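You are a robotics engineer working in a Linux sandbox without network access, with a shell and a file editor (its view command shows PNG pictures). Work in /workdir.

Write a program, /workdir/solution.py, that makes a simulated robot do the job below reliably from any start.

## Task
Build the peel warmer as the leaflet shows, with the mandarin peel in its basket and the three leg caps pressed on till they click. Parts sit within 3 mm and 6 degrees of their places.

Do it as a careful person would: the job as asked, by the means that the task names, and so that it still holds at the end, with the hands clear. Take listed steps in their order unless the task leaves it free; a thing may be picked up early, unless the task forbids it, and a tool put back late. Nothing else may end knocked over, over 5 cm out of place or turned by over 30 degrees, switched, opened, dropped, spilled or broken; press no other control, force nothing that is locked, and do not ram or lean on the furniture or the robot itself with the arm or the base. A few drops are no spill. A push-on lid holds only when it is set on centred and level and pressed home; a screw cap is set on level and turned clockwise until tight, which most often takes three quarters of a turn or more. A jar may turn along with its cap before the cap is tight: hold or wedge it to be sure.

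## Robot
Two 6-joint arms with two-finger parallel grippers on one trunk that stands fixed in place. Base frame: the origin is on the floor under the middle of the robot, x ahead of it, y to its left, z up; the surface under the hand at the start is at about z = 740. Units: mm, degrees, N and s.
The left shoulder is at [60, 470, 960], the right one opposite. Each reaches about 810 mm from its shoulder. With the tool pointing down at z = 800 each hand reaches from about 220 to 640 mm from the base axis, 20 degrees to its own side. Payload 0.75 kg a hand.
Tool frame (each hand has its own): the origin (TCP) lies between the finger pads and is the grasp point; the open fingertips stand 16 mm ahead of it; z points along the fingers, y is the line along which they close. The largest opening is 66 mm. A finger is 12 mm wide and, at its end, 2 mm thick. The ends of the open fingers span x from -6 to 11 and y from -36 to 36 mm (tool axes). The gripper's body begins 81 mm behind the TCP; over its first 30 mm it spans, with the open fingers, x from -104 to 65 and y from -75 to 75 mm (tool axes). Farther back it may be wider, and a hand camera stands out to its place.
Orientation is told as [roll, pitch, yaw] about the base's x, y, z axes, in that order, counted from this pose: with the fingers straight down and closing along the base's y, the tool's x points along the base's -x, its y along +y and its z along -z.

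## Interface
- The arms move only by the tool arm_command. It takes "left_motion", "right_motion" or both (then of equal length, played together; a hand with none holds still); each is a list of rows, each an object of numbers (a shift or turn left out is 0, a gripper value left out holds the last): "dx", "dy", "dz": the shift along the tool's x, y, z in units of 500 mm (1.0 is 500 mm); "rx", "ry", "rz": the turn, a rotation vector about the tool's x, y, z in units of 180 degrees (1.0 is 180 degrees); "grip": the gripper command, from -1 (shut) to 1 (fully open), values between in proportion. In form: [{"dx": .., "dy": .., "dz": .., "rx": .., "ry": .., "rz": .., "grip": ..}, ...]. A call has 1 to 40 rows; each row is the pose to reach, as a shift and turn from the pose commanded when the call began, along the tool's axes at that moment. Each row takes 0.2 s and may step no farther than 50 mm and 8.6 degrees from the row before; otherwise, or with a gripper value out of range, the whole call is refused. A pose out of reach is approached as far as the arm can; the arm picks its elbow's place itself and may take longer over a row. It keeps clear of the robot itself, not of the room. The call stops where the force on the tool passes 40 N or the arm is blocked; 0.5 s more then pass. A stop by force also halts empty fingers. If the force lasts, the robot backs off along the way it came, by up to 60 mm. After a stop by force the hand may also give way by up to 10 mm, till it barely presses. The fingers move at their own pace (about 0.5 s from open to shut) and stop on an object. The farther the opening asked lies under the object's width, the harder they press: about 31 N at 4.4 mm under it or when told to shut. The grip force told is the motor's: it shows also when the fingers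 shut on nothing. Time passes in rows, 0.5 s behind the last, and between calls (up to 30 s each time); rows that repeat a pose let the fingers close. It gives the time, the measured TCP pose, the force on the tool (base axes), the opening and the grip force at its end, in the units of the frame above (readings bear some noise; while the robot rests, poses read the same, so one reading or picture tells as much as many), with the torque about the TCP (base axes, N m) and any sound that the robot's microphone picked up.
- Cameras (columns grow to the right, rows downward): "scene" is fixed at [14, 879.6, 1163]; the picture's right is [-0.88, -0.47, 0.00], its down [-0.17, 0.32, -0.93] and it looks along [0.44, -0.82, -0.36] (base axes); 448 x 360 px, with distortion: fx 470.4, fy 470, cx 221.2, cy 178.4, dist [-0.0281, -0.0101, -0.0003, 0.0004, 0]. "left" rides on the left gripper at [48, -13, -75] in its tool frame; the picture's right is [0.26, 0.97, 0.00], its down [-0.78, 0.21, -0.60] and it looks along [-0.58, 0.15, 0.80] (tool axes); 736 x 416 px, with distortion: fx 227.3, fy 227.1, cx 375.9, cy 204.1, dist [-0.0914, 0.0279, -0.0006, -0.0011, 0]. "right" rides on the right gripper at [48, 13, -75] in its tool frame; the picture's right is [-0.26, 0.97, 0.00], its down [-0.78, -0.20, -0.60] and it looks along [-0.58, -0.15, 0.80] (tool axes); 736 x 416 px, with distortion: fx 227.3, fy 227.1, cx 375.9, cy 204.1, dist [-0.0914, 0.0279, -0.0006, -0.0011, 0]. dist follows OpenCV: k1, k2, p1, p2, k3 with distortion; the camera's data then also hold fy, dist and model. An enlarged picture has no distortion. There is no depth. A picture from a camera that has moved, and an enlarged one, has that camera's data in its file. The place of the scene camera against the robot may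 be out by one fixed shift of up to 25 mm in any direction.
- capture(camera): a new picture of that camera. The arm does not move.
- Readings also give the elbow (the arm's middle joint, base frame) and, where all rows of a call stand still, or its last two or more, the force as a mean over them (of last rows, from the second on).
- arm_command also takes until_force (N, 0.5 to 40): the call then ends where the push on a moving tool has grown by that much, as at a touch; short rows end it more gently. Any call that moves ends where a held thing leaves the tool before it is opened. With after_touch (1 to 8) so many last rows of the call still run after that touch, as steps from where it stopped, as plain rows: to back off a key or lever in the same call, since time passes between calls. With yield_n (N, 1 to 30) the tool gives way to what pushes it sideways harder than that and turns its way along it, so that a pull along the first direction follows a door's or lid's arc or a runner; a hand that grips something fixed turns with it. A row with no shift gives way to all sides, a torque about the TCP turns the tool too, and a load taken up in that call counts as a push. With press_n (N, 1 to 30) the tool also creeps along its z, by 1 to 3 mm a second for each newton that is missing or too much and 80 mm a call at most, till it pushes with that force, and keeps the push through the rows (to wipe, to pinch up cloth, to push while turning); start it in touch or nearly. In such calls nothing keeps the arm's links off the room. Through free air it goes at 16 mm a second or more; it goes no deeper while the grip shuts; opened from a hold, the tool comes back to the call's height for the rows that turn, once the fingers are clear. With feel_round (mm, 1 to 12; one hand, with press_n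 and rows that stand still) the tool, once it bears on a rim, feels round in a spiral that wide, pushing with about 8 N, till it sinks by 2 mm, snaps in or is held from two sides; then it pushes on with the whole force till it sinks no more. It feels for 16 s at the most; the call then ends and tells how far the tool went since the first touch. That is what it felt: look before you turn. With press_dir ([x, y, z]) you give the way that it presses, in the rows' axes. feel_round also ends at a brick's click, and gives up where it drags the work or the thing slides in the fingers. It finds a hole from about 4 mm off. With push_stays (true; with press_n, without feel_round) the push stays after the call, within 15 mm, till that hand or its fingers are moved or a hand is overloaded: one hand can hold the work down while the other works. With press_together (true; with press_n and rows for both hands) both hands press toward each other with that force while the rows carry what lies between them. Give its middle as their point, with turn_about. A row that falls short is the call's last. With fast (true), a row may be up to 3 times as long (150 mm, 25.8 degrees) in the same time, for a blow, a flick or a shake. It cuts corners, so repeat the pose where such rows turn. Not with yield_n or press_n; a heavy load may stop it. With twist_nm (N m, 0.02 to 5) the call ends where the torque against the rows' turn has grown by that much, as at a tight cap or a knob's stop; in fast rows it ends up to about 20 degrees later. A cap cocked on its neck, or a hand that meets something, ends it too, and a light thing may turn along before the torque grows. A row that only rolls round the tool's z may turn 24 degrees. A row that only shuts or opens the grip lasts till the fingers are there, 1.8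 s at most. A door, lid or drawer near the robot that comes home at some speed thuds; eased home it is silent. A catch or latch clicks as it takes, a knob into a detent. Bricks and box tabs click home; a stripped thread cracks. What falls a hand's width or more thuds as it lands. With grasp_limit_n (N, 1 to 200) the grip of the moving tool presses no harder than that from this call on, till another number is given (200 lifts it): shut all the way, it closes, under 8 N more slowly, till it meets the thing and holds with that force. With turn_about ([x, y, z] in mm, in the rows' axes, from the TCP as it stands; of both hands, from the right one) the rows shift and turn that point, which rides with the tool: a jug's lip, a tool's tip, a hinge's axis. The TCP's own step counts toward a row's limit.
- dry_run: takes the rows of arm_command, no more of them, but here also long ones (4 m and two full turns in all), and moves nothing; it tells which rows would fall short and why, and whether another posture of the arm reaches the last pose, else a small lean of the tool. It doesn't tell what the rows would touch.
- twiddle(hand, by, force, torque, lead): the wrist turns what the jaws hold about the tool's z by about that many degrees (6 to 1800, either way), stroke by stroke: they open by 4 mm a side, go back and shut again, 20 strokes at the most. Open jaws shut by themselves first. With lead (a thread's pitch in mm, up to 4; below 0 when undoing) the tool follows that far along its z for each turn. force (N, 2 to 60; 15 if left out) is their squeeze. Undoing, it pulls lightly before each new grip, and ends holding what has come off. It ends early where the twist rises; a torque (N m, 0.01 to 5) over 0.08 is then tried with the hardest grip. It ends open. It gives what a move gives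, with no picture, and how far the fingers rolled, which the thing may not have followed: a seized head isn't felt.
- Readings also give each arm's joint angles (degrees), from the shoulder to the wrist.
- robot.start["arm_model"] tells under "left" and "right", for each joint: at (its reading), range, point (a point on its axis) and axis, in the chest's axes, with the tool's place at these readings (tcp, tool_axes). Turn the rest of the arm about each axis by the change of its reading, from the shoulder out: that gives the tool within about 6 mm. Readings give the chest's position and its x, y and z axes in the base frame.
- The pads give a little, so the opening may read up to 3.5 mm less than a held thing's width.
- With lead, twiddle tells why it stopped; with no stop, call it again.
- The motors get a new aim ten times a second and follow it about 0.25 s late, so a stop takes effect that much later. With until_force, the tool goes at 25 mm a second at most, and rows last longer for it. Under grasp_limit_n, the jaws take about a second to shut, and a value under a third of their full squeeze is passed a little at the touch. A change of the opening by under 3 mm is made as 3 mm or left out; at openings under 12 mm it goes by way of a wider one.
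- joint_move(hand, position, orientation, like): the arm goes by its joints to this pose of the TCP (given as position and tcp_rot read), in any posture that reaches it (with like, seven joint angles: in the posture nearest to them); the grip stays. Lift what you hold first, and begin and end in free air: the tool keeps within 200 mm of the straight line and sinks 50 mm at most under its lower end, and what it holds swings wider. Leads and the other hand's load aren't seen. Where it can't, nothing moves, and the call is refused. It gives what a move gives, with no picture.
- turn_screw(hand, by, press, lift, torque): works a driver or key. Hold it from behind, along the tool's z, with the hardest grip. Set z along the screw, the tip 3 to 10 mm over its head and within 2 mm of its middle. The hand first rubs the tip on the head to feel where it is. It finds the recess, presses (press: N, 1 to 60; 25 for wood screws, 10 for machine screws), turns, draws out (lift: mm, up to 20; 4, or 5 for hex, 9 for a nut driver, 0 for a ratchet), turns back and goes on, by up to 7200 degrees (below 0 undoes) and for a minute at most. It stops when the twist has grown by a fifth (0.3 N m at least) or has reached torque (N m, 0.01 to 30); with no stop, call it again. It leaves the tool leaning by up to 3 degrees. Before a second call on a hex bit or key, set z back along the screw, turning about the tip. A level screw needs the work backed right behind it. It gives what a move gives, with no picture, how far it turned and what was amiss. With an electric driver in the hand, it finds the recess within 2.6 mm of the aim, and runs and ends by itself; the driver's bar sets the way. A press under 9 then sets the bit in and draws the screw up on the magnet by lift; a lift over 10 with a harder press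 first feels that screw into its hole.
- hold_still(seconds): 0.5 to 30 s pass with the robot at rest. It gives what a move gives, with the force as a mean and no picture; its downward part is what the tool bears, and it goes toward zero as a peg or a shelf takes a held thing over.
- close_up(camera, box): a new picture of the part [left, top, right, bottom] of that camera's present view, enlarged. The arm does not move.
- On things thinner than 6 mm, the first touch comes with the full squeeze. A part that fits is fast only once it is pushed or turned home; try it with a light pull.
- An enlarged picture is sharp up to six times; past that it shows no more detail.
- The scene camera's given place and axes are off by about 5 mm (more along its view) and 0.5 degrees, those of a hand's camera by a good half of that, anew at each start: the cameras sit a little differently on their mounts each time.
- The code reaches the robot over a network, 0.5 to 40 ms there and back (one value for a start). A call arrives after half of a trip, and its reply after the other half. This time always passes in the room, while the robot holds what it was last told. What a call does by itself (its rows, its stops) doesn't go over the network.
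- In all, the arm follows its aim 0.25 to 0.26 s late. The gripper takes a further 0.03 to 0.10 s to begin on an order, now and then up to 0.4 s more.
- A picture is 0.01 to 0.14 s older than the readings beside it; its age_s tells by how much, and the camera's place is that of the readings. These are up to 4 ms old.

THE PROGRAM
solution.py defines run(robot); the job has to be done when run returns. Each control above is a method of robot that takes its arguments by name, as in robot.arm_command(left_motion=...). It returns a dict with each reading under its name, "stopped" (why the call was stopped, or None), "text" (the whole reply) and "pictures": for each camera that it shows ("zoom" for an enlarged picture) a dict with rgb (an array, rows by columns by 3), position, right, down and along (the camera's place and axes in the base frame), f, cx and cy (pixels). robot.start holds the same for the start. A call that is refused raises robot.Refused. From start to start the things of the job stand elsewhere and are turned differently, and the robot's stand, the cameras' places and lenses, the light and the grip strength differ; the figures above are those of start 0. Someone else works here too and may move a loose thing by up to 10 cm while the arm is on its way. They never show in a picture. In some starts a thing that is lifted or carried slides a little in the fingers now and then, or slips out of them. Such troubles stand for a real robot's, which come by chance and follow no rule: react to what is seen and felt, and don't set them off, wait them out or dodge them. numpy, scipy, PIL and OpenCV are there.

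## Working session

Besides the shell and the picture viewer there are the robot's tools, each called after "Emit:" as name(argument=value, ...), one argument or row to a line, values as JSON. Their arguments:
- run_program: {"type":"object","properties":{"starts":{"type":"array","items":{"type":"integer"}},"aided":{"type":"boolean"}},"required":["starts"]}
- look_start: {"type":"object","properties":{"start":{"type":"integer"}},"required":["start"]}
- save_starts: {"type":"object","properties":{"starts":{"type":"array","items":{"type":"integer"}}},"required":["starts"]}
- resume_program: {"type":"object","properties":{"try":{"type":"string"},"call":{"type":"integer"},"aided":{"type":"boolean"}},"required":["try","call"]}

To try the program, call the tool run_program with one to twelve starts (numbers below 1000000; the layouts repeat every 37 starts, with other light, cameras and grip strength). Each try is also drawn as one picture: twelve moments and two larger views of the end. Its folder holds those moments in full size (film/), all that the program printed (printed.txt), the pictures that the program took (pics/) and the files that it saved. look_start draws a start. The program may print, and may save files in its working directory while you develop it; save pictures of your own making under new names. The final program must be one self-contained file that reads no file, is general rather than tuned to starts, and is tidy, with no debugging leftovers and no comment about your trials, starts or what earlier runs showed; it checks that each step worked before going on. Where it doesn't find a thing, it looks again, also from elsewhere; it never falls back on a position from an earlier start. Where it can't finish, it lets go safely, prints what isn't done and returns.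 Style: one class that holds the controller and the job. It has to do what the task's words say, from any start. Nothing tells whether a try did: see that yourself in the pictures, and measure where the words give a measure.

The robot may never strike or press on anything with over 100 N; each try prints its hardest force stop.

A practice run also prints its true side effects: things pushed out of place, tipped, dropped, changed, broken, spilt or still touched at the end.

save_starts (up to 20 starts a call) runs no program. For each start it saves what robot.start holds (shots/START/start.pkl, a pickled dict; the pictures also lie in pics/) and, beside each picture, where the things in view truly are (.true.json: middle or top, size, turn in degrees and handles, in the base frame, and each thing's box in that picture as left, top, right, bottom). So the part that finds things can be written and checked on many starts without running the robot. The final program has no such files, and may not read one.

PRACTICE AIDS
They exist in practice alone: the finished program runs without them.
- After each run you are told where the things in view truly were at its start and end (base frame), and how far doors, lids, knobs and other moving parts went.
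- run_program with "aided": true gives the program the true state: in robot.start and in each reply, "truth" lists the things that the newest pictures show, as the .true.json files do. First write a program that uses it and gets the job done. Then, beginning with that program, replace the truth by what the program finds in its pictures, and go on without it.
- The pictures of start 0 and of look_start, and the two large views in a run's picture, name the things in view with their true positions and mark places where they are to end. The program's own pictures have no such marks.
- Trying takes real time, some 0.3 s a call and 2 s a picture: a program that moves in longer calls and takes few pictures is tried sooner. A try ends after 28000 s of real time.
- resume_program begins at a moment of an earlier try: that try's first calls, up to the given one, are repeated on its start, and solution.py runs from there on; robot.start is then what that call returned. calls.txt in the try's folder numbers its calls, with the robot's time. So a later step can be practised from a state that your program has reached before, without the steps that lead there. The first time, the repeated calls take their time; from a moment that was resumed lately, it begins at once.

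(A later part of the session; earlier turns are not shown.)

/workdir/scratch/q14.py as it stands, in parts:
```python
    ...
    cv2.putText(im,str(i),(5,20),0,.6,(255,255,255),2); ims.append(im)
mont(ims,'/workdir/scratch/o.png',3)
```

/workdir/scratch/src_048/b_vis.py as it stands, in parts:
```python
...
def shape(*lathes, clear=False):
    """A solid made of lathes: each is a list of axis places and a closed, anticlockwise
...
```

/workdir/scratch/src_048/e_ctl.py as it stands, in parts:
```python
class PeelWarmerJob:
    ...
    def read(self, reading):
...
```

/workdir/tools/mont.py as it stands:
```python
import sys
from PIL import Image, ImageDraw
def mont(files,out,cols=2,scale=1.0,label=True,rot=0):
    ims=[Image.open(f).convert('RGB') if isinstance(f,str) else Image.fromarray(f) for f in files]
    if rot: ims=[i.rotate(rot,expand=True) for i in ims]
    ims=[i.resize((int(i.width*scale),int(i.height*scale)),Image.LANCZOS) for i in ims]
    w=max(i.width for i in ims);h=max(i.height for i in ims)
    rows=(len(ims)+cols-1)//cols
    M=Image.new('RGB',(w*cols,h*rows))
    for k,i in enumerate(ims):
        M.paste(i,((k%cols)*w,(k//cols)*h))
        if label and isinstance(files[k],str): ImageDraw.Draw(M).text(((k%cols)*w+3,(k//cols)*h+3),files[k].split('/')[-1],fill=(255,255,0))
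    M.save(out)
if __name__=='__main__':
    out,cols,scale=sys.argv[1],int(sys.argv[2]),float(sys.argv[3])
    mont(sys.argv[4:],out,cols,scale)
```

```bash
cd /workdir && cat src/c_shapes.py src/d_kin.py; cat tools/mk.sh scratch/x7.py tools/lg.py
```

```text
# ---- The kit

AXIS = [(0, 0)]
SOCKETS = [(62 * np.cos(a), 62 * np.sin(a)) for a in np.radians([0, 120, 240])]
SHAPES = {
    "base": shape((AXIS, [(0, 0), (79.8, 0), (79.8, 10, .3), (78.2, 12, .3), (0, 12)]),
                  (SOCKETS, [(5.1, 12), (11.9, 12, .3), (10.4, 30, .7), (6, 30, .5), (5.1, 28.6, .7)]),
                  (AXIS, [(0, 12), (3.6, 12, .5), (3.6, 15.6), (2.5, 17.5), (0, 17.5)]),
                  (AXIS, [(29.9, 12), (33.8, 12), (33.8, 15.2), (32.8, 16.2), (30.9, 16.2), (29.9, 15.2)])),
    "holder": shape((AXIS, [(4.5, 1.3), (5.6, 0, .5), (23.5, 0), (24, .6), (24, 12, .4), (21, 12, .5), (20, 11, .5),
                            (20, 7, .3), (4.5, 7, 1)])),
    "tealight": shape((AXIS, [(0, 0), (18, 0), (19, 1), (19, 15.2), (18.75, 16, 1), (0, 16)])),
    "chimney": shape((AXIS, [(25.9, 0, 1), (29, 0, 1), (29, 52.1, 1), (25.9, 52.1, 1)]), clear=True),
    "leg": shape((AXIS, [(0, 0), (3.8, 0, .5), (4.9, 1.4, .5), (4.9, 18), (7.5, 18, .7), (7.5, 99.8, 1), (4, 99.8, .5),
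                         (4, 116.6, .7), (1.9, 119, .7), (0, 119)])),
    "stand": shape((AXIS, [(5.1, 0), (13.5, 0), (11, 18, .5), (5.1, 18, .5)])),
    "ring": shape((AXIS, [(43.1, 0, .3), (54.15, 0), (54.15, 8, .5), (44, 8, .3), (43.1, 7.1, .3)]),
                  (SOCKETS, [(4.8, 1.3), (5.9, 0), (10.65, 0), (10.65, 8, .3), (4.8, 8, .8)])),
    "cap": shape((AXIS, [(4.15, 1, .7), (5.15, 0, .5), (7, 0, .3), (9, 2.9, .3), (9, 11, .5), (7, 15, .5), (3, 18, .5),
                         (0, 18), (0, 13), (4.15, 13)])),
    "pot": shape((AXIS, [(0, 0), (36.8, 0), (41.9, 4.1), (41.9, 38.2), (50, 38.2, .3), (50, 40.8, .7), (41.9, 40.8, .3),
                         (41.9, 56, 1), (39.1, 56, 1), (39.1, 2.7, .4), (0, 2.7)])),
    "basket": shape((AXIS, [(0, 0), (28.9, 0), (30.3, 2.5), (30.3, 23.8), (38.3, 30.8), (38.3, 36.2), (43, 36.2),
                            (43, 49, 1), (40.3, 49, 1), (40.3, 38.8, .3), (35.1, 38.8, .7), (35.1, 31, .7),
                            (28.1, 24, .7), (28.1, 2), (0, 2)])),
    "peel": shape((AXIS, [(12.5, 0), (15.3, 0), (17.4, 5), (18, 10), (17.4, 15), (15.3, 20, 1), (12.5, 20, 1),
                          (15, 10)])),
    "lid": shape((AXIS, [(0, 0), (38.7, 0), (39.6, 1.1), (39.6, 5.7, 1), (26.2, 11.8, .4), (5.8, 14.6), (5.8, 20),
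                         (7.9, 20), (10, 22), (10, 30.9, .5), (8, 33, .5), (0, 33)])),
}


def part(name, materials, hold, width, squeeze, mate, seat, entry, entered):
    return Record(name=name, materials=materials, hold=hold, width=width, squeeze=squeeze, mate=mate, seat=seat,
                  entry=entry, entered=entered, gap=min(7, (66 - width) / 2))


# In the leaflet's order. Where the fingers hold a part (radius, height), its width there and the squeeze it bears;
# the part that it goes onto and the height of its seat; how far above the seat it first meets anything, and how far
# above the seat it is surely on its way in.
PARTS = {
    "base": part("base", ["black"], (0, 25), 22, 200, None, 0, 0, 0),
    "holder": part("tealight holder", ["teal"], (0, 11), 48, 20, "base", 12, 6, 2.5),
    "tealight": part("tealight", ["white"], (0, 13.5), 38, 8, "holder", 19, 5, 2.5),
    "chimney": part("glass chimney", ["grey", "white"], (0, 42), 58, 15, "base", 12, 24, 2.2),
    "leg": part("leg", ["brass", "orange"], (0, 82), 15, 200, "base", 12, 18, 9),
    "ring": part("pot ring", ["black"], (48.5, 7.5), 11.3, 200, "base", 112, 19, 8),
    "cap": part("leg cap", ["red"], (0, 8.5), 18, 200, "ring", 120, 11, 7),
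    "pot": part("copper pot", ["copper"], (40.5, 51), 2.8, 200, "ring", 81.8, 38, 10),
    "basket": part("steeping basket", ["grey", "white"], (41.6, 47), 2.7, 200, "pot", 101.6, 36, 3),
    "peel": part("mandarin peel", ["orange", "copper"], (0, 13), 34, 4, "basket", 103.6, 47, 7),
    "lid": part("copper lid", ["copper"], (0, 27), 20, 200, "basket", 140.4, 9, 4),
}


# ---- The arms

HANDS = ("left", "right")
CAMERA_PLACES = {"left": (48.25, -12.8, -74.6), "right": (48.25, 12.8, -74.6)}
PAD = 11.0  # how far ahead of the TCP the pads hold a part
PLATFORM_EDGE = (140, 0, -125)  # from the shoulder
TOOL_DOWN = np.diag([-1.0, 1.0, -1.0])
JOINT_LOW = np.radians([-150, -60, 8, -168, 8, -168])
JOINT_HIGH = np.radians([150, 78, 150, 168, 120, 168])
STIFFNESS = 1000 * np.degrees([3.0, 4.5, 4.0, 2.0, 2.0, 2.0])  # N mm a radian
# How far the tool may miss when a joint turns back through its play, backward and forward.
REVERSAL_ERROR = np.array([[0.4, 1.6, 1.3, 0.25, 0.25, 0.0], [0.4, 0.0, 1.3, 0.25, 0.25, 0.0]])
# An arm's trim holds its joints' offsets and sags and its camera's shift and turn.
TRIM_SPREAD = np.r_[[3.0] * 6, 0.1, 0.15, 0.4, 0.4, [3.5] * 3, [0.4] * 3]
SIGHTING_SPREAD = np.r_[[0.3] * 3, np.radians([0.12] * 3)]


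def leaning(azimuth, lean):
    """Tool axes with the fingers leaning toward an azimuth, the camera behind them."""
    return about_z(azimuth) @ about_y(-np.radians(lean)) @ TOOL_DOWN


def bearing(arm, point):
    return np.degrees(np.arctan2(point[1] - arm.shoulder[1], point[0] - arm.shoulder[0]))


def chain(arm, q):
    """The tool's pose at some joint angles, with each joint's axis and a point on it."""
    waist = turn(EZ * q[0])
    upper, fore = waist @ about_y(q[1]), waist @ about_y(q[1] + q[2])
    rolled = fore @ turn(EZ * q[3])
    hand = rolled @ about_y(q[4]) @ turn(EZ * q[5])
    elbow = arm.shoulder + arm.links[0] * upper[:, 2]
    wrist = elbow + arm.links[1] * fore[:, 2]
    axes = np.array([EZ, waist[:, 1], waist[:, 1], fore[:, 2], rolled[:, 1], hand[:, 2]])
    points = np.array([arm.shoulder, arm.shoulder, elbow, wrist, wrist, wrist])
    return pose(wrist + arm.links[2] * hand[:, 2], hand), axes, points


def forward(arm, q):
    return chain(arm, q)[0]


def jacobian(arm, q, point):
    """The twist of the hand about a point, for each joint's turn."""
    _, axes, points = chain(arm, q)
    return np.vstack([np.cross(axes, point - points).T, axes.T])


def solve_joints(arm, frame):
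    """Joint angles for a tool pose, with the elbow up and the wrist bent down."""
    upper, fore, tool = arm.links
    x, y, z = frame[:3, 3] - tool * frame[:3, 2] - arm.shoulder
    bend = np.arccos(np.clip((x * x + y * y + z * z - upper ** 2 - fore ** 2) / (2 * upper * fore), -1, 1))
    waist = np.arctan2(y, x)
    shoulder = np.arctan2(np.hypot(x, y), z) - np.arctan2(fore * np.sin(bend), upper + fore * np.cos(bend))
    rest = (turn(EZ * waist) @ about_y(shoulder + bend)).T @ frame[:3, :3]
    return np.array([waist, shoulder, bend, np.arctan2(rest[1, 2], rest[0, 2]),
                     np.arccos(np.clip(rest[2, 2], -1, 1)), np.arctan2(rest[2, 1], -rest[2, 0])])


def weight_torques(arm, q):
    """About how hard (N m) the links' weight turns each joint."""
    tool, axes, points = chain(arm, q)
    centres = np.array([(points[1] + points[2]) / 2, (points[2] + points[3]) / 2, tool[:3, 3] - 110 * tool[:3, 2]])
    carried = np.array([[1, 1, 1], [0, 1, 1], [0, 0, 1], [0, 0, 1]])
    levers = carried @ centres - carried.sum(axis=1)[:, None] * points[1:5]
    return np.r_[0, 0.009 * (axes[1:5, 1] * levers[:, 0] - axes[1:5, 0] * levers[:, 1]), 0]


def joint_errors(arm, q, trim):
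    """How far the links stand from the motors' readings: an offset, and a sag under their weight."""
    return np.radians(trim[:6] + np.r_[0, trim[6:10], 0] * weight_torques(arm, q))


def lag(arm, q):
    """How far friction and weight keep the aims from the joints, going backward and going forward."""
    load = weight_torques(arm, q)[1]
    return np.radians([[-0.07, -0.19 - 0.21 * load, -0.95, -0.16, -0.2, -0.17],
                       [0.07, 0.05 - 0.05 * load, -0.05, 0.16, 0.2, 0.17]])


def camera_mount(arm, trim):
    return arm.mount @ pose(trim[10:13], turn(np.radians(trim[13:16])))


def camera_at(arm, q, trim):
    return forward(arm, q + joint_errors(arm, q, trim)) @ camera_mount(arm, trim)


def tool_at(arm, q):
    """Where the fingers truly are at these readings."""
    return camera_at(arm, q, arm.trim) @ inverse(arm.eye)


def joints_for(arm, tool):
    """The readings at which the fingers truly have this pose."""
    links = solve_joints(arm, tool @ arm.eye @ inverse(camera_mount(arm, arm.trim)))
    return links - joint_errors(arm, links - np.radians(arm.trim[:6]), arm.trim)


def strain(q):
    """How awkward a posture is; infinite past the joints' ends."""
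    if (q < JOINT_LOW).any() or (q > JOINT_HIGH).any():
        return np.inf
    _, _, elbow, roll, pitch, spin = np.abs(np.degrees(q))
    return (max(0, 45 - elbow) / 12) ** 2 + (max(0, 30 - pitch) / 8) ** 2 + (max(0, elbow - 125) / 12) ** 2 \
        + (roll / 90) ** 2 + (max(0, spin - 120) / 25) ** 2 + (max(0, pitch - 105) / 8) ** 2


def novelty(q, others):
    """How much a posture differs from the most like of some others."""
    return min(np.linalg.norm(np.degrees(q - other) * [2, 2, 1, 1, 1, 0.4]) for other in others) / 10


def fine_step(arm, tool, point, slack=1.0):
    """The joints' step toward a tool pose, judged at a point of the tool. A joint that would have to turn back
    through its play stays still if the others can make up for it. Slack is how little the height matters."""
    now = tool_at(arm, arm.q)
    weights = np.array([1, 1, 1 / slack, 55, 55, 55])
    error = weights * np.r_[apply(tool, point) - apply(now, point), twist_to(now, tool)[3:]]
    rows = weights[:, None] * jacobian(arm, arm.q, apply(now, point))
    best = (np.inf, None)
    for free in product((True, False), repeat=5):
        free, step = np.array(free + (True,)), np.zeros(6)
        step[free] = np.linalg.lstsq(rows[:, free], error, rcond=1e-3)[0]
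        cost = ((rows @ step - error) ** 2).sum() + (np.where(step < 0, *REVERSAL_ERROR)[step * arm.way < 0] ** 2).sum()
        best = min(best, (cost, step), key=lambda option: option[0])
    return best[1]


def grasp(kind, lean, side, azimuth, lying=False):
    """The tool's pose in a part's frame: across the part, or on its wall at one side."""
    radius, height = PARTS[kind].hold
    if lying and kind != "leg":
        height = min(height, 0.4 * SHAPES[kind].height)
    return pose(rotation=about_z(azimuth)) @ pose([0, side * radius, height], leaning(0, lean)) @ pose(-PAD * EZ)


def backed(tool, distance):
    return tool @ pose(-distance * EZ)
#!/bin/bash
# mk.sh extra.py : development build
cd /workdir; cat src/[a-y]_*.py tools/hooks.py "$@" > solution.py

def run(robot):
    r,j=spy(robot); j.setbacks=(RuntimeError,)
    try: j.run()
    finally: r.save(); print('cpu',round(time.process_time()))
exec(open('/workdir/tools/dev.py').read())
def L(run): return pickle.load(open(glob.glob(f'/workdir/runs/{run}/log.pkl')[0],'rb'))
def f1(a): return '['+' '.join(f'{x:.1f}' for x in np.ravel(a))+']'
def show(log,tag=None,lo=0,hi=10**9,only=None):
    for i,d in enumerate(log):
        if not lo<=i<=hi or (tag and not d['tag'].startswith(tag)): continue
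        st='/'.join(d['stack'][-3:])
        if only and only not in '/'.join(d['stack']): continue
        s=f"{i} {d.get('time',0):.0f} {d['call'][:5]} {st}"
        h=d.get('h')
        if 'steer' in d: s+=f" miss{f1(d['steer'][0])} tz{d['steer'][1][2]:.1f} F{f1(d[h+'_ft_force'])}"+(f" push{d['steer'][2]}" if d['steer'][2] else '')
        elif 'track' in d:
            k,ok,fr,gr,fo,co,he=d['track']; s+=f" {k} {ok} {f1(fr[:3,3])} ax{f1(np.degrees(fr[:2,2]))} f{fo:.2f} n{co:.0f}"+(f" grip{f1(gr[:3,3])} gax{f1(np.degrees(gr[:3,2]))}" if he else '')
        elif 'rec' in d:
            k,m,r=d['rec']; s+=f" rec {k} "+(f"{f1(r[0][:3,3])} tilt{tilt_of(r[0]):.0f} f{r[1]:.2f}" if r else 'None')
        elif 'aim' in d: s+=f" at{f1(apply(d['tool'],PAD*EZ))} w{d[h+'_gripper_width']:.1f} F{f1(d[h+'_ft_force'])}"
        if d.get('stopped'): s+=' STOP '+d['stopped'][:60]
        if d.get('heard'): s+=' HEARD '+str(d['heard'])
        if d.get('say'): s+=' SAY '+str(d['say'])
        print(s)
def over(d,scale=1,all=False,gam=.7):
    v=vw(d); v.rgb=(255*(v.rgb/255)**gam).astype(np.uint8)
    if 'op' in d: v.fingers=finger_hulls(d['tool'],d['op'])
    items=[]
    if 'track' in d: items.append((compound([(SHAPES[k],h) for k,h in d['asm']]) if d['track'][0]=='base' and 'asm' in d else SHAPES[d['track'][0]],d['track'][2]))
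    if 'rec' in d and d['rec'][2]: items.append((SHAPES[d['rec'][0]],d['rec'][2][0]))
    if all or not items: items+=[(SHAPES[k],T,(255,0,255)) for k,T in d['things'] if T is not None]
    return draw(v,items,scale)
def pics(log,idx,out='scratch/o.png',cols=2,scale=1,all=False,gam=.7):
    ims=[]
    for i in idx:
        im=over(log[i],scale,all,gam); cv2.putText(im,str(i),(5,20),0,.6,(255,255,255),2); ims.append(im)
    mont(ims,'/workdir/'+out,cols)
def joints(log,idx):
    for i in idx:
        d=log[i]
        if 'aims' not in d: continue
        D=np.degrees; a0=d['aims'][0]; g=lambda a:' '.join(f'{x:5.2f}' for x in D(a)[1:5])
        print(i,'da',g(d['aim']-a0),'|dq',g(d['q']-d['q0']),'|e',g(d['aim']-d['q']), f1(d['steer'][0]) if 'steer' in d else '')

def job(log,i=-1):
    ns={}; exec(''.join(open(f).read() for f in sorted(glob.glob('/workdir/src/[a-y]_*.py'))),globals())
    d=[d for d in log if 'snap' in d][i]; j=object.__new__(PeelWarmerJob); j.__dict__.update(pickle.loads(d['snap'])); return j
```

```bash
cd /workdir && cat src/e_ctl.py
```

```text
class PeelWarmerJob:
    """The arm controller and the job."""

    def __init__(self, robot):
        self.robot = robot
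        self.setbacks = (RuntimeError, ValueError, cv2.error, robot.Refused)
        self.arms = {hand: self.describe_arm(hand) for hand in HANDS}
        self.table = TABLE
        self.ground = np.full(GRID.shape[:2], np.nan)
        self.relief = np.full(GRID.shape[:2], BOARD)
        self.dip = 0.0
        self.span = (-570.0, 570.0)
        self.leaflet = None
        self.sightings = []
        self.parts = [Record(kind=kind, solid=SHAPES[kind], frame=None, grip=None, home=None, last=None, fallen=False,
                             share=0.0, place=(0, 0), origin=None, attempts=0, tried=[], **vars(PARTS[kind]))
                      for kind in PARTS for _ in range(3 if kind in ("leg", "cap") else 1)]
        self.base = self.parts[0]
        self.base.home = np.eye(4)
        self.stands = []
        self.clicked = self.popped = False
        self.read(robot.start)

    @property
    def things(self):
        """All that is known to be on the table."""
        return [thing for thing in self.parts + self.stands if thing.frame is not None]

    @property
    def assembly(self):
        """The base with all that is seated on it, as one thing."""
        members = [(thing.solid, thing.home) for thing in self.parts if thing.home is not None]
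        return Record(kind="base", solid=compound(members), frame=self.base.frame)

    # ---- Arms

    def describe_arm(self, hand):
        start = self.robot.start
        model = start["arm_model"][hand]
        shoulder, elbow, wrist = (np.array(model["point"][k]) for k in (1, 3, 5))
        links = np.linalg.norm([elbow - shoulder, wrist - elbow, model["tcp"] - wrist], axis=1)
        tool, camera = self.read_pose(start, hand), self.picture_pose(start["pictures"][hand])
        mount = pose(CAMERA_PLACES[hand], tool[:3, :3].T @ camera[:3, :3])
        return Record(hand=hand, shoulder=shoulder + start["chest position"], links=links, mount=mount, eye=mount,
                      bias=(camera - tool @ mount)[:3, 3], trim=np.zeros(16), aim=None, way=np.zeros(6),
                      opening=66.0, held=None, wood=None, parked=False, slipped=False)

    @staticmethod
    def read_pose(reading, hand):
        rotation = Rotation.from_euler("xyz", reading[hand + "_tcp_rot"], degrees=True).as_matrix()
        return pose(reading[hand + "_position"], rotation @ TOOL_DOWN)

    @staticmethod
    def picture_pose(picture):
        axes = np.array([picture["right"], picture["down"], picture["along"]]).T
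        return pose(picture["position"], Rotation.from_matrix(axes).as_matrix())

    def read(self, reading):
        for hand, arm in self.arms.items():
            self.set_joints(arm, solve_joints(arm, shifted(self.read_pose(reading, hand), arm.bias)))
            arm.width = reading[hand + "_gripper_width"]
            arm.force = np.array(reading[hand + "_ft_force"])
        heard = str(reading.get("heard"))
        self.clicked |= "snap" in heard or "click" in heard
        self.popped |= "pop" in heard
        return reading

    @staticmethod
    def set_joints(arm, q):
        arm.q = q
        if arm.held:
            arm.held.frame = tool_at(arm, q) @ arm.held.grip

    def take_aim(self, arm):
        """Give the motors a known aim at the arm's present place."""
        aim = forward(arm, arm.q + lag(arm, arm.q).mean(axis=0))
        angles = Rotation.from_matrix(aim[:3, :3] @ TOOL_DOWN).as_euler("xyz", degrees=True)
        self.read(self.robot.joint_move(hand=arm.hand, position=aim[:3, 3].tolist(), orientation=angles.tolist()))
        arm.aim = solve_joints(arm, aim)

    def send(self, arm, aims, pace=45.0, rest=2, **options):
        """Lead the motors through some joint aims, at most pace (mm) in a row, and let them rest."""
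        rows, last, arm.parked = [], arm.aim, False
        for aim in aims:
            count = 1
            while True:
                steps = [last + (aim - last) * k / count for k in range(count + 1)]
                frames = [forward(arm, q) for q in steps]
                moves = np.array([twist_to(a, b) for a, b in zip(frames, frames[1:])])
                excess = max(np.linalg.norm(moves[:, :3], axis=1).max() / pace,
                             np.degrees(np.linalg.norm(moves[:, 3:], axis=1).max()) / 8,
                             np.degrees(np.abs(aim - last).max()) / count / 12)
                if excess <= 1:
                    break
                count = int(np.ceil(count * excess))
            rows += steps[1:]
            last = aim
        rows += [last] * rest
        while rows:
            origin, batch = inverse(forward(arm, arm.aim)), []
            for q in rows[:40]:
                step = origin @ forward(arm, q)
                if batch and angle_of(step) > 150:
                    break
                values = np.r_[step[:3, 3] / 500, turn_vector(step[:3, :3]) / np.pi, arm.opening / 33 - 1]
                batch.append(dict(zip(("dx", "dy", "dz", "rx", "ry", "rz", "grip"), values.tolist())))
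            reply = self.read(self.robot.arm_command(**{arm.hand + "_motion": batch}, **options))
            arm.aim, rows = rows[len(batch) - 1], rows[len(batch):]
            arm.slipped = "left the tool" in (reply["stopped"] or "")
            if reply["stopped"]:
                arm.aim = arm.q
                raise RuntimeError(reply["stopped"])
        if rest and np.abs(arm.aim - arm.q).max() > np.radians(8):
            self.take_aim(arm)
            raise RuntimeError("the arm does not get there")

    def drive(self, arm, path, pace=45.0, rest=2):
        """Bring the readings along a joint path. Each aim leads its joint by the lag that friction causes."""
        aims, last, lead = [], arm.q, np.clip(arm.aim - arm.q, *lag(arm, arm.q))
        for q in path:
            way = np.clip((q - last) / np.radians(0.1), -1, 1)
            backward, onward = lag(arm, q)
            lead = lead + np.abs(way) * (np.where(way > 0, onward, backward) - lead)
            aims.append(q + lead)
            arm.way, last = np.where(np.abs(way) > 0.5, np.sign(way), arm.way), q
        self.send(arm, aims, pace, rest)

    def steer(self, arm, tool, point=PAD * EZ, slack=1.0, push=0.0):
        """One small, exact step toward a tool pose, with a further push (N) straight down if asked."""
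        step = fine_step(arm, tool, point, slack)
        step += push * -jacobian(arm, arm.q, apply(tool, point))[2] / STIFFNESS
        play = 0.8 * np.ptp(lag(arm, arm.q), axis=0) * np.sign(step) * (step * arm.way < 0)
        arm.way = np.where(step != 0, np.sign(step), arm.way)
        self.send(arm, [arm.aim + step + play], pace=6, rest=1)
        return apply(tool_at(arm, arm.q), point) - apply(tool, point)

    def settle(self, arm, tool, point=PAD * EZ, within=(0.4, 1.5)):
        """Steer a point of the tool to its place, within some millimetres sideways and in height. Stop pushing if
        it has come down on something."""
        behind = 0.0
        for _ in range(7):
            now = tool_at(arm, arm.q)
            miss = apply(now, point) - apply(tool, point)
            if np.hypot(*miss[:2]) < within[0] and abs(miss[2]) < within[1] and angle_of(inverse(now) @ tool) < 1.5:
                break
            above = self.steer(arm, tool, point, within[1] / within[0])[2]
            behind = behind + above if above > max(1, miss[2] - 0.5) else 0.0
            if behind > 6:
                return self.relax(arm)

    def relax(self, arm):
        """Stop pushing."""
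        self.send(arm, [arm.q + np.clip(arm.aim - arm.q, *lag(arm, arm.q))], rest=1)

    def set_fingers(self, arm, opening, squeeze=200):
        arm.opening = float(min(opening, 66))
        self.send(arm, [], rest=3 if opening else 8 if squeeze < 30 else 5, grasp_limit_n=squeeze)
```

```bash
cd /workdir && tools/mk.sh scratch/x7.py && cat tools/hooks.py | head -80; python3 - <<'E'
exec(open('/workdir/tools/dev.py').read())
import glob
fs=[f for f in sorted(glob.glob('/workdir/runs/048_start61/pics/*.png')) if 190<=int(f.split('/')[-1][:3])<=237]
ims=[]
for f in fs:
    im=cv2.cvtColor(cv2.imread(f),cv2.COLOR_BGR2RGB); im=cv2.resize(im,(400,int(400*im.shape[0]/im.shape[1]))); c=np.zeros((300,400,3),np.uint8); c[:min(300,im.shape[0])]=im[:300]
    cv2.putText(c,f.split('/')[-1],(5,20),0,.6,(255,255,0),2); ims.append(c)
mont(ims,'/workdir/scratch/o.png',4)
E
```

```text
import pickle, time, io
class Spy:
    """development only: logs every call"""
    def __init__(s,robot): s._r=robot; s.log=[]; s.start=robot.start; s.Refused=robot.Refused; s.tag=''; s.job=None; s.stack=[]
    def __getattr__(s,n):
        f=getattr(s._r,n)
        def g(**k):
            r=f(**k)
            d={a:b for a,b in r.items() if a not in('text','pictures') and not a.startswith('chest')}
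            d['pictures']={c:{a:(cv2.imencode('.jpg',b[...,::-1],[1,96,cv2.IMWRITE_JPEG_SAMPLING_FACTOR,cv2.IMWRITE_JPEG_SAMPLING_FACTOR_444])[1] if a=='rgb' else b) for a,b in p.items()} for c,p in r.get('pictures',{}).items()}
            d.update(call=n,args={a:b for a,b in k.items() if 'motion' not in a},tag=s.tag,stack=s.stack,text=None); s.log.append(d); s.last=r
            return r
        return g
    def note(s,**k): s.log[-1].update(k)
    def save(s): pickle.dump(s.log,open('log.pkl','wb'))

def spy(robot):
    r=Spy(robot); SPY.append(r); j=PeelWarmerJob(r); photo,send=j.photo,j.send
    def ph(arm,*a,**k):
        v=photo(arm,*a,**k); r.note(h=arm.hand,cam=v.frame.copy(),tool=tool_at(arm,v.q),q=v.q,op=arm.width,table=j.table,
            asm=[(t.kind,t.home) for t in j.parts if t.home is not None],things=[(t.kind,None if t.frame is None else t.frame.copy()) for t in j.things],held=arm.held and (arm.held.kind,arm.held.grip.copy())); return v
    def se(arm,*a,**k):
        q0=arm.q; aim0=arm.aim; o=send(arm,*a,**k); r.note(h=arm.hand,aim=arm.aim,aims=[aim0]+list(a[0]),sendargs=(a[1:],k),q=arm.q,q0=q0,tool=tool_at(arm,arm.q),way=arm.way.copy()); return o
    j.photo,j.send=ph,se
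    def wrap(name,note):
        f=getattr(j,name)
        def g(*a,**k):
            n=len(r.log); old=r.stack; r.stack=old+[name]
            try: o=f(*a,**k)
            finally: r.stack=old
            note(o,*a,**k); return o
        setattr(j,name,g)
    def tr(o,arm,thing,*a,**k): r.note(track=(thing.kind,o,thing.frame.copy(),None if thing.grip is None else thing.grip.copy(),LAST[0].found,LAST[0].count,thing is arm.held))
    def st(o,arm,tool,point=PAD*EZ,slack=1,push=0): r.note(steer=(o,apply(tool,point),push))
    wrap('track',tr); wrap('steer',st)
    for n in('inspect','pick','put_on','lower','press','let_go','settle','recover','survey','find','centre','travel','slide','grip_at','put_down','press_cap','peel_is_in','find_base_again'): wrap(n,lambda *a,**k:0)
    m=j.mount
    def mo(thing): r.tag=thing.kind+(str(SOCKETS.index(thing.place)) if thing.place in SOCKETS else ''); return m(thing)
    gc=j.get_clear
    def snap():
        keep=('arms','dip','table','ground','relief','span','leaflet','parts','base','stands')
        n=sum('snap' in d for d in r.log)
        if n<8: r.note(snap=pickle.dumps({k:getattr(j,k) for k in keep}))
        return gc()
    j.get_clear=snap
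    j.mount=mo
    return r,j
_rec=recognise
def recognise(view,kind,middle,*a,**k):
    f=_rec(view,kind,middle,*a,**k); SPY[0].note(rec=(kind,middle,f and (f.frame,f.found,f.count))); return f
SPY=[]

_ref=refine; LAST=[None]
def refine(*a,**k):
    LAST[0]=_ref(*a,**k); return LAST[0]
```

View /workdir/scratch/o.png

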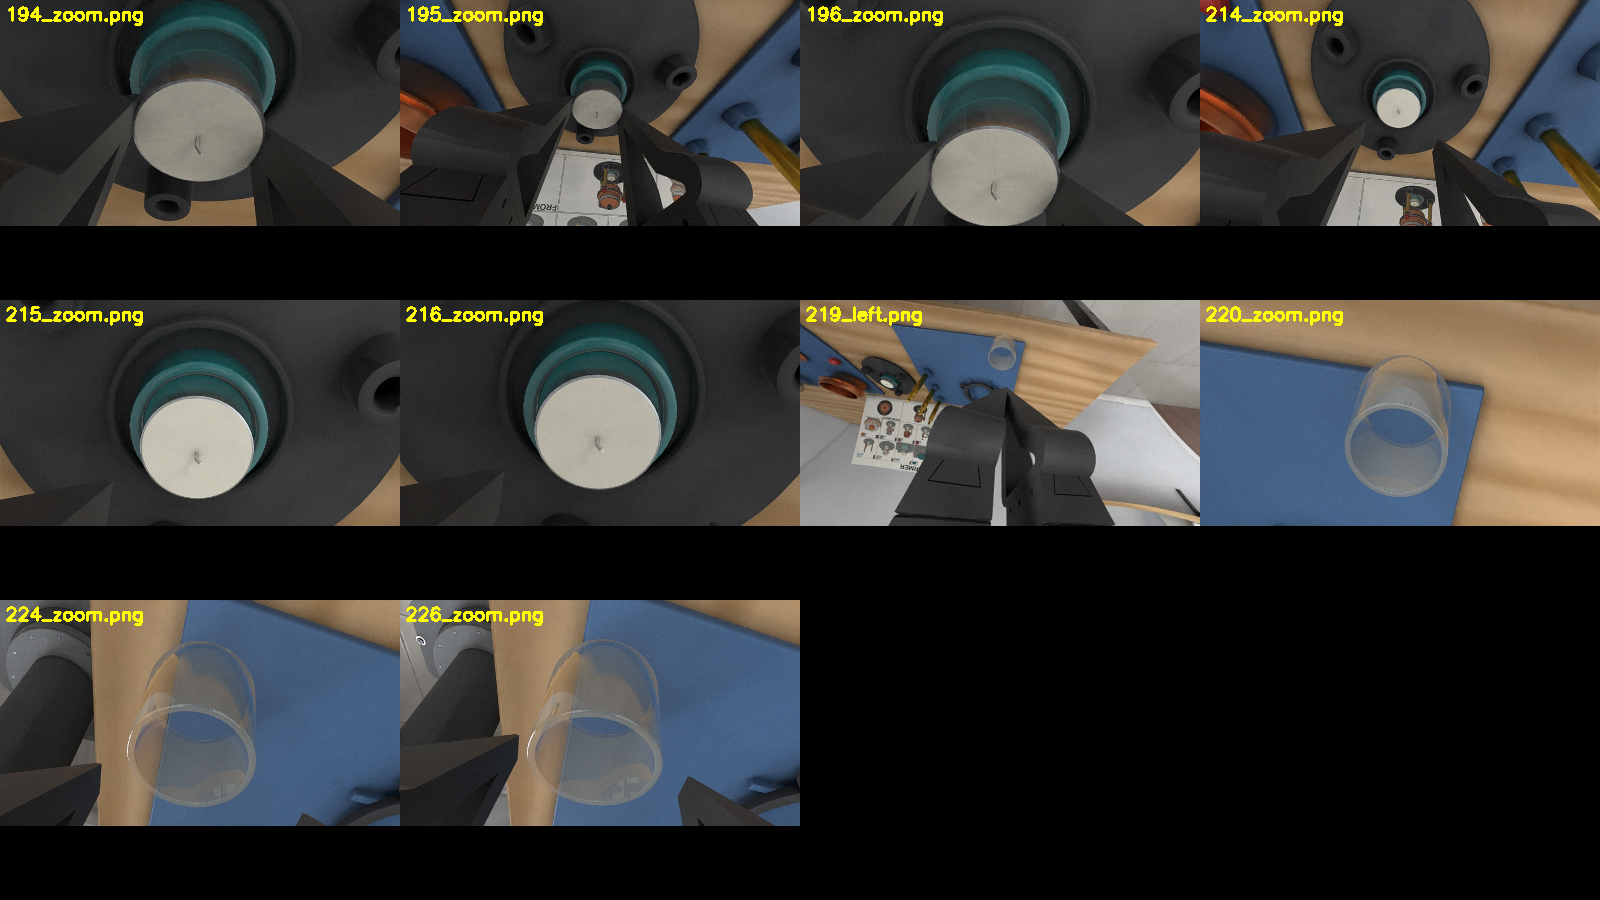

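```bash
cd /workdir && python3 - <<'E'
exec(open('/workdir/tools/dev.py').read())
import glob
fs=[f for f in sorted(glob.glob('/workdir/runs/048_start61/pics/*.png')) if 237<int(f.split('/')[-1][:3])][:20]
ims=[]
for f in fs:
    im=cv2.cvtColor(cv2.imread(f),cv2.COLOR_BGR2RGB); im=cv2.resize(im,(400,226))
    cv2.putText(im,f.split('/')[-1],(5,20),0,.6,(255,255,0),2); ims.append(im)
mont(ims,'/workdir/scratch/o.png',4)
E
cat src/b_vis.py | sed -n '/^def attitudes/,$p'; grep -n "def attitudes" src/*.py
```

```text
src/c_tint.py:115:def attitudes(kind, fallen=False):
```

View /workdir/scratch/o.png

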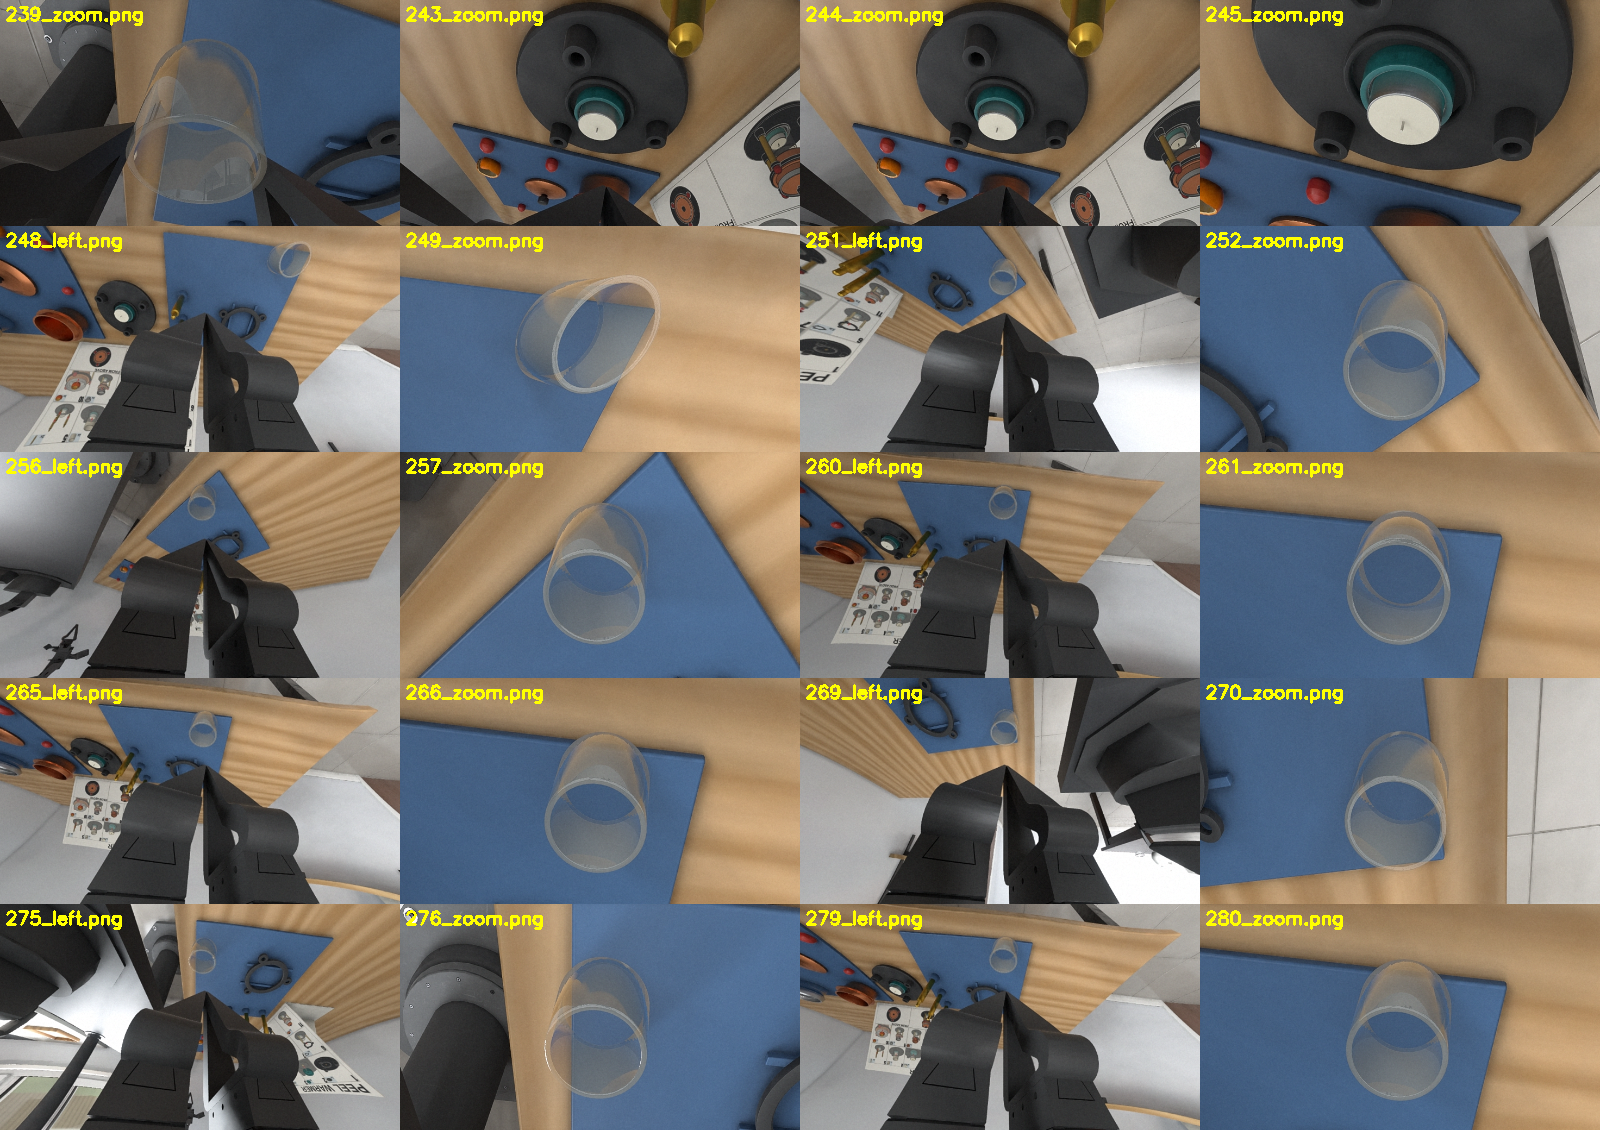

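```bash
cd /workdir && sed -n 105,190p src/c_tint.py; cat tools/dev.py; cat runs/048_start61/pics/252_zoom.json
```

```text
def best_places(places, scores, apart):
    """The three best of some places, each with its score, that lie well apart."""
    best = []
    while len(best) < 3 and scores.max(initial=0) > 0:
        best.append((scores.max(), places[scores.argmax()]))
        scores = scores * (np.linalg.norm(places - best[-1][1], axis=1) > apart)
    return best


def attitudes(kind, fallen=False):
    """The ways in which a part may rest, in groups, each with how far off (degrees) it may be:
    upright, aslant on an edge, on its side, upside down, on a facet of its dome."""
    spins = [about_z(a) for a in (range(0, 120, 12) if kind in ("base", "ring") else [0])]

    def tipped(degrees, count):
        return [turn(about_z(360 * k / count) @ EY * np.radians(degrees)) @ spin
                for k in range(count) for spin in spins]

    if len(spins) > 1:
        return [(spins, 5)] + ([(tipped(12, 5), 8)] if fallen else [])
    if kind == "leg":
        return [(spins, 0.5)] + ([(tipped(90, 72), 3)] if fallen else [])
    over = [(tipped(90, 18), 4), (tipped(180, 1), 1)] if fallen or kind == "cap" else []
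    facets = [(tipped(143, 12) + tipped(117, 15), 5)] if kind == "cap" else []
    return [(spins, 2), (tipped(12, 6) + tipped(25, 8), 6)] + over + facets


def middle_of(thing):
    return apply(thing.frame, EZ * thing.solid.height / 2)


def tilt_of(frame):
    return angle(frame[:3, 2], EZ)


def cap_end_agrees(view, frame):
    """Whether the end of a cap that faces the view is dark if it is the hollow one, and light if it is the top."""
    solid = SHAPES["cap"]
    facing = unit(view.frame[:3, 3] - frame[:3, 3]) @ frame[:3, 2]
    end = np.array([(0, 0, 0), (2, 0, 0), (-2, 0, 0), (0, 2, 0), (0, -2, 0)]) + EZ * solid.height * (facing > 0)
    end, body = (sample(view.smooth, project(view, apply(frame, p))[0][None])[0, :, 0] for p in (end, solid.skin))
    return abs(facing) < 0.45 or (end.mean() < 0.65 * np.percentile(body, 70)) == (facing < 0)


def recognise(view, kind, middle, reach, others=(), fallen=False, depths=(1,), heights=(0, np.inf)):
    """The best fit of a part that has its middle seen near a point and rests, in any way, between two heights."""
    solid, eye, fits = SHAPES[kind], view.frame[:3, 3], []
    end_for_end = pose(solid.height * EZ, turn(np.pi * EY))
    for rotations, slack in attitudes(kind, fallen):
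        trials = [pose(eye + (middle - eye) * depth - rotation[:, 2] * solid.height / 2, rotation)
                  for rotation in rotations for depth in depths]
        for trial in search(view, solid, trials, reach, others, keep=3):
            fits.append(refine(view, solid, trial, (6, slack), others))
            for _ in range(3 if kind == "leg" and tilt_of(trial) > 45 else 0):
                fits.append(refine(view, solid, fits[-1].frame @ end_for_end, (6, slack), others))

    def merit(fit):
        return fit.found * fit.count ** 0.3 * (0.7 if kind == "cap" and not cap_end_agrees(view, fit.frame) else 1)

    if fits and kind in ("base", "ring"):
        best = max(fits, key=merit).frame
        fits += [refine(view, solid, best @ pose(rotation=about_z(a)), (3, 3), others) for a in range(10, 120, 10)]
    resting = [fit for fit in fits if heights[0] < apply(fit.frame, solid.hull)[:, 2].min() < heights[1]]
    return max(resting, key=merit, default=None)
import sys,pickle,time,glob,os
sys.path.insert(0,'/workdir/tools')
from mont import mont
for f in ('a_geom','b_vis','c_shapes','c_tint','d_grip','d_kin'):
    if os.path.exists(f'/workdir/src/{f}.py'): exec(open(f'/workdir/src/{f}.py').read())
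np.set_printoptions(precision=2,suppress=True,linewidth=200)
def camframe(p):
    return pose(p['position'],Rotation.from_matrix(np.array([p['right'],p['down'],p['along']]).T).as_matrix())
def draw(view,items,scale=1,others=()):
    im=cv2.resize(view.rgb,None,fx=scale,fy=scale,interpolation=cv2.INTER_CUBIC)
    for it in items:
        s,T=it[:2]; col=it[2] if len(it)>2 else (0,255,0)
        sc=view.f/np.linalg.norm(T[:3,3]-view.frame[:3,3])
        P,_,w=visible_edges(view,s,T,5/sc/scale,others)
        for (u,v),k in zip((project(view,apply(T,P))[0]+.5)*scale-.5,w):
            cv2.circle(im,(int(u*16),int(v*16)),10,col if k==1 else (255,255,0),-1,cv2.LINE_AA,4)
    return im
def hough(fits,places,rr,zz,step=0.1,nphi=72,power=1.0):
    R,Z=np.meshgrid(np.arange(*rr,step),np.arange(*zz,step)[::-1]); acc=np.zeros(R.shape); cnt=np.zeros(R.shape)+1e-9
    for v,T in fits:
        gx,gy=(cv2.Sobel(v.tone,cv2.CV_32F,*d,scale=.25) for d in((1,0),(0,1)))
        G=np.dstack([(gx*gx).sum(2),(gx*gy).sum(2),(gy*gy).sum(2)])
        for ox,oy in places:
            for ph in np.linspace(0,2*np.pi,nphi,endpoint=False)+np.random.rand():
                o=np.array([np.cos(ph),np.sin(ph),0]); P=apply(T,R[...,None]*o+Z[...,None]*EZ+[ox,oy,0])
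                px=project(v,P)[0]; t=T[:3,:3]@np.array([-o[1],o[0],0])
                a=unit(project(v,P[::10,::10].reshape(-1,3).mean(0)+.1*t)[0]-project(v,P[::10,::10].reshape(-1,3).mean(0))[0]); n=np.array([a[1],-a[0]])
                g=sample(G,px); s=g[...,0]*n[0]**2+2*g[...,1]*n[0]*n[1]+g[...,2]*n[1]**2; tot=g[...,0]+g[...,2]+1e-9
                m=inside(v,px); s=np.maximum(s,0); acc+=m*(s/tot)**3*np.minimum(np.sqrt(s),.25)**power; cnt+=m
    return acc/cnt,rr,zz,step
def hshow(H,zoom=2,prof=None):
    A,rr,zz,step=H; A=(A-A.min())/(np.percentile(A,99.9)-A.min()); im=cv2.applyColorMap((np.clip(A,0,1)**.8*255).astype(np.uint8),cv2.COLORMAP_INFERNO)[...,::-1]
    im=np.ascontiguousarray(cv2.resize(im,None,fx=zoom,fy=zoom)); k=zoom/step; X=lambda r:int((r-rr[0])*k+zoom/2); Y=lambda z:int((zz[1]-step-z)*k+zoom/2)
    for r in range(int(np.ceil(rr[0])),int(rr[1])+1):
        cv2.line(im,(X(r),0),(X(r),8 if r%5 else 16),(255,255,255),1)
        if r%5==0: cv2.putText(im,str(r),(X(r)+2,26),0,.4,(255,255,255),1)
    for z in range(int(np.ceil(zz[0])),int(zz[1])+1):
        cv2.line(im,(0,Y(z)),(8 if z%5 else 16,Y(z)),(255,255,255),1)
        if z%5==0: cv2.putText(im,str(z),(18,Y(z)+4),0,.4,(255,255,255),1)
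    if prof is not None: cv2.polylines(im,[np.array([(X(p[0]),Y(p[1])) for p in prof])],True,(0,255,0),1)
    return im
def hpeaks(H,n=8):
    from scipy.ndimage import maximum_filter
    A,rr,zz,step=H; m=(A==maximum_filter(A,int(.7/step)|1)); i,j=np.nonzero(m); o=np.argsort(-A[i,j])[:n]
    return [(round(rr[0]+j[k]*step,1),round(zz[1]-step-i[k]*step,1),int(100*A[i[k],j[k]]/A.max())) for k in o]
def fitgeom(make,x0,data,sig=None,iters=4,clear=False,others=lambda T:(),blur=(2,1.3,1)):
    """jointly refine outline numbers x and the poses in data=[(view,T)]"""
    x=np.array(x0,float); data=[list(d) for d in data]; n=len(x); sig=np.full(n,1.0) if sig is None else np.array(sig,float)
    from scipy.spatial import cKDTree
    for it in range(iters):
        S=make(x); H=np.diag(1/sig**2); g=(np.array(x0)-x)/sig**2; fs=[]
        SS=[make(x+0.05*np.eye(n)[k]) for k in range(n)]
        for d in data:
            v=d[0]; r=refine([v],S,d[1],(10,10),others(d[1]),blur=blur); T=d[1]=r.frame; fs.append(r.found)
            sc=v.f/np.linalg.norm(T[:3,3]-v.frame[:3,3]); P,t,w=visible_edges(v,S,T,5/sc,others(T)); W=apply(T,P)
            px,nr=edge_normals(v,W,t@T[:3,:3].T); off,st=edge_peaks(v,px,nr,7); s=2.0 if it<iters/2 else 1.2
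            m=st*np.exp(-.5*(off/s)**2); tot=m.sum(1); tr=w*tot/(tot+.25)/(4*s)**2; gap=(m*off).sum(1)/(tot+1e-9)
            A=twist_rows(v,W,T[:3,3],nr); B=np.zeros((len(P),n))
            P0,t0,_=outline(S,T,v.frame[:3,3],5/sc)
            for k in range(n):
                Pk,tk,_=outline(SS[k],T,v.frame[:3,3],5/sc); dd,j=cKDTree(Pk).query(P,k=1)
                Q=Pk[j]+tk[j]*((P-Pk[j])*tk[j]).sum(1)[:,None]
                rad=np.linalg.norm(Q-P,axis=1)
                e=((project(v,apply(T,Q))[0]-px)*nr).sum(1)/0.05
                B[:,k]=np.where((np.abs(e)<2.5*sc)&(rad<.6),e,0)
            AA=A.T@(A*tr[:,None])+np.diag([1e-2]*3+[10]*3); AB=A.T@(B*tr[:,None]); Ai=np.linalg.inv(AA)
            H+=B.T@(B*tr[:,None])-AB.T@Ai@AB; g+=B.T@(tr*gap)-AB.T@Ai@(A.T@(tr*gap))
        x+=np.clip(np.linalg.solve(H,g)*1.3,-.6,.6)
    print('found',np.round(fs,2)); print('x',x); print('sd',np.sqrt(np.diag(np.linalg.inv(H))))
    return x,data

def load(run): return pickle.load(open(glob.glob(f'/workdir/runs/{run}*/log.pkl')[0],'rb'))
def vw(d,cam=None):
    p=dict(list(d['pictures'].values())[0])
    if p['rgb'].ndim<3: p['rgb']=cv2.imdecode(p['rgb'],1)[...,::-1]
    v=make_view(p,d.get('cam',camframe(p)) if cam is None else cam); v.d=d; return v
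def line(im,v,P,col=(0,255,0),s=1):
    p=(project(v,np.array(P,float))[0]+.5)*s-.5
    cv2.polylines(im,[np.round(p*16).astype(np.int32)],False,col,1,cv2.LINE_AA,4)
def rect(v,T,U,V,ur,vr,px=4,grid=10,o=(0,0,0),gam=.6):
    """rectify onto plane through o spanned by U,V in frame T; V grows upward"""
    u,w=np.meshgrid(np.arange(*ur,1/px),np.arange(*vr,1/px)[::-1])
    P=apply(T,u[...,None]*U+w[...,None]*V+o); p=project(v,P)[0].astype(np.float32)
    im=cv2.remap(v.rgb,p[...,0],p[...,1],cv2.INTER_CUBIC); im=np.ascontiguousarray((255*(im/255)**gam).astype(np.uint8)); ov=im.copy()
    for a in range(int(np.ceil(ur[0]/grid))*grid,int(ur[1])+1,grid):
        x=int(round((a-ur[0])*px)); cv2.line(ov,(x,0),(x,9999),(255,0,0) if a==0 else (0,255,255),1)
    for a in range(int(np.ceil(vr[0]/grid))*grid,int(vr[1])+1,grid):
        y=int(round((vr[1]-a)*px-1)); cv2.line(ov,(0,y),(9999,y),(255,0,0) if a==0 else (0,255,255),1)
    im=cv2.addWeighted(im,.7,ov,.3,0)
    for a in range(int(np.ceil(ur[0]/grid/2))*grid*2,int(ur[1])+1,grid*2): cv2.putText(im,str(a),(int((a-ur[0])*px)-8,10),0,.36,(255,255,0),1)
    for a in range(int(np.ceil(vr[0]/grid))*grid,int(vr[1])+1,grid): cv2.putText(im,str(a),(0,int((vr[1]-a)*px)+3),0,.36,(255,255,0),1)
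    return im
def fitprof(expr,vals,data,clear=False,iters=5,sig=.7,**k):
    names=list(vals); make=lambda x:eval('shape('+expr+')',globals(),dict(zip(names,x)))
    import io,contextlib
    with contextlib.redirect_stdout(io.StringIO()) as f: x,data=fitgeom(make,list(vals.values()),data,sig=[sig]*len(names),iters=iters,clear=clear,**k)
    o=f.getvalue().split('\n'); print(o[0],' '.join(f'{n}={a:.2f}' for n,a in zip(names,x))); print('   ',o[2])
    print('    pose dev',np.array([twist_to(data[0][1],T)[:3] for v,T in data]).std(0),[round(angle(T[:3,2],EZ),1) for v,T in data],'z',np.mean([T[2,3] for v,T in data]).round(2))
    return make(x),data
def plot(series,w=700,h=260,title=''):
    im=np.full((h,w,3),255,np.uint8); X=np.concatenate([s[0] for s in series]); Y=np.concatenate([s[1] for s in series])
    x0,x1,y0,y1=X.min(),X.max(),Y.min(),Y.max(); cols=[(200,0,0),(0,130,0),(0,0,220),(200,120,0),(150,0,150),(0,150,150)]
    for k,(x,y) in enumerate(series):
        p=np.c_[30+(np.array(x)-x0)/(x1-x0+1e-9)*(w-40),h-15-(np.array(y)-y0)/(y1-y0+1e-9)*(h-30)].astype(np.int32)
        cv2.polylines(im,[p],False,cols[k%6],1,cv2.LINE_AA)
        for q in p: cv2.circle(im,tuple(map(int,q)),2,cols[k%6],-1)
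    cv2.putText(im,f'{title} x {x0:.2f}..{x1:.2f} y {y0:.2f}..{y1:.2f}',(5,12),0,.45,(0,0,0),1); return im
{"position": [205.9, 337.8, 1030.2], "right": [-0.7406, 0.6676, -0.0773], "down": [0.2936, 0.4248, 0.8563], "along": [0.6044, 0.6115, -0.5106], "f": 819.4, "cx": 368.2, "cy": 637.6, "age_s": 0.128}
```

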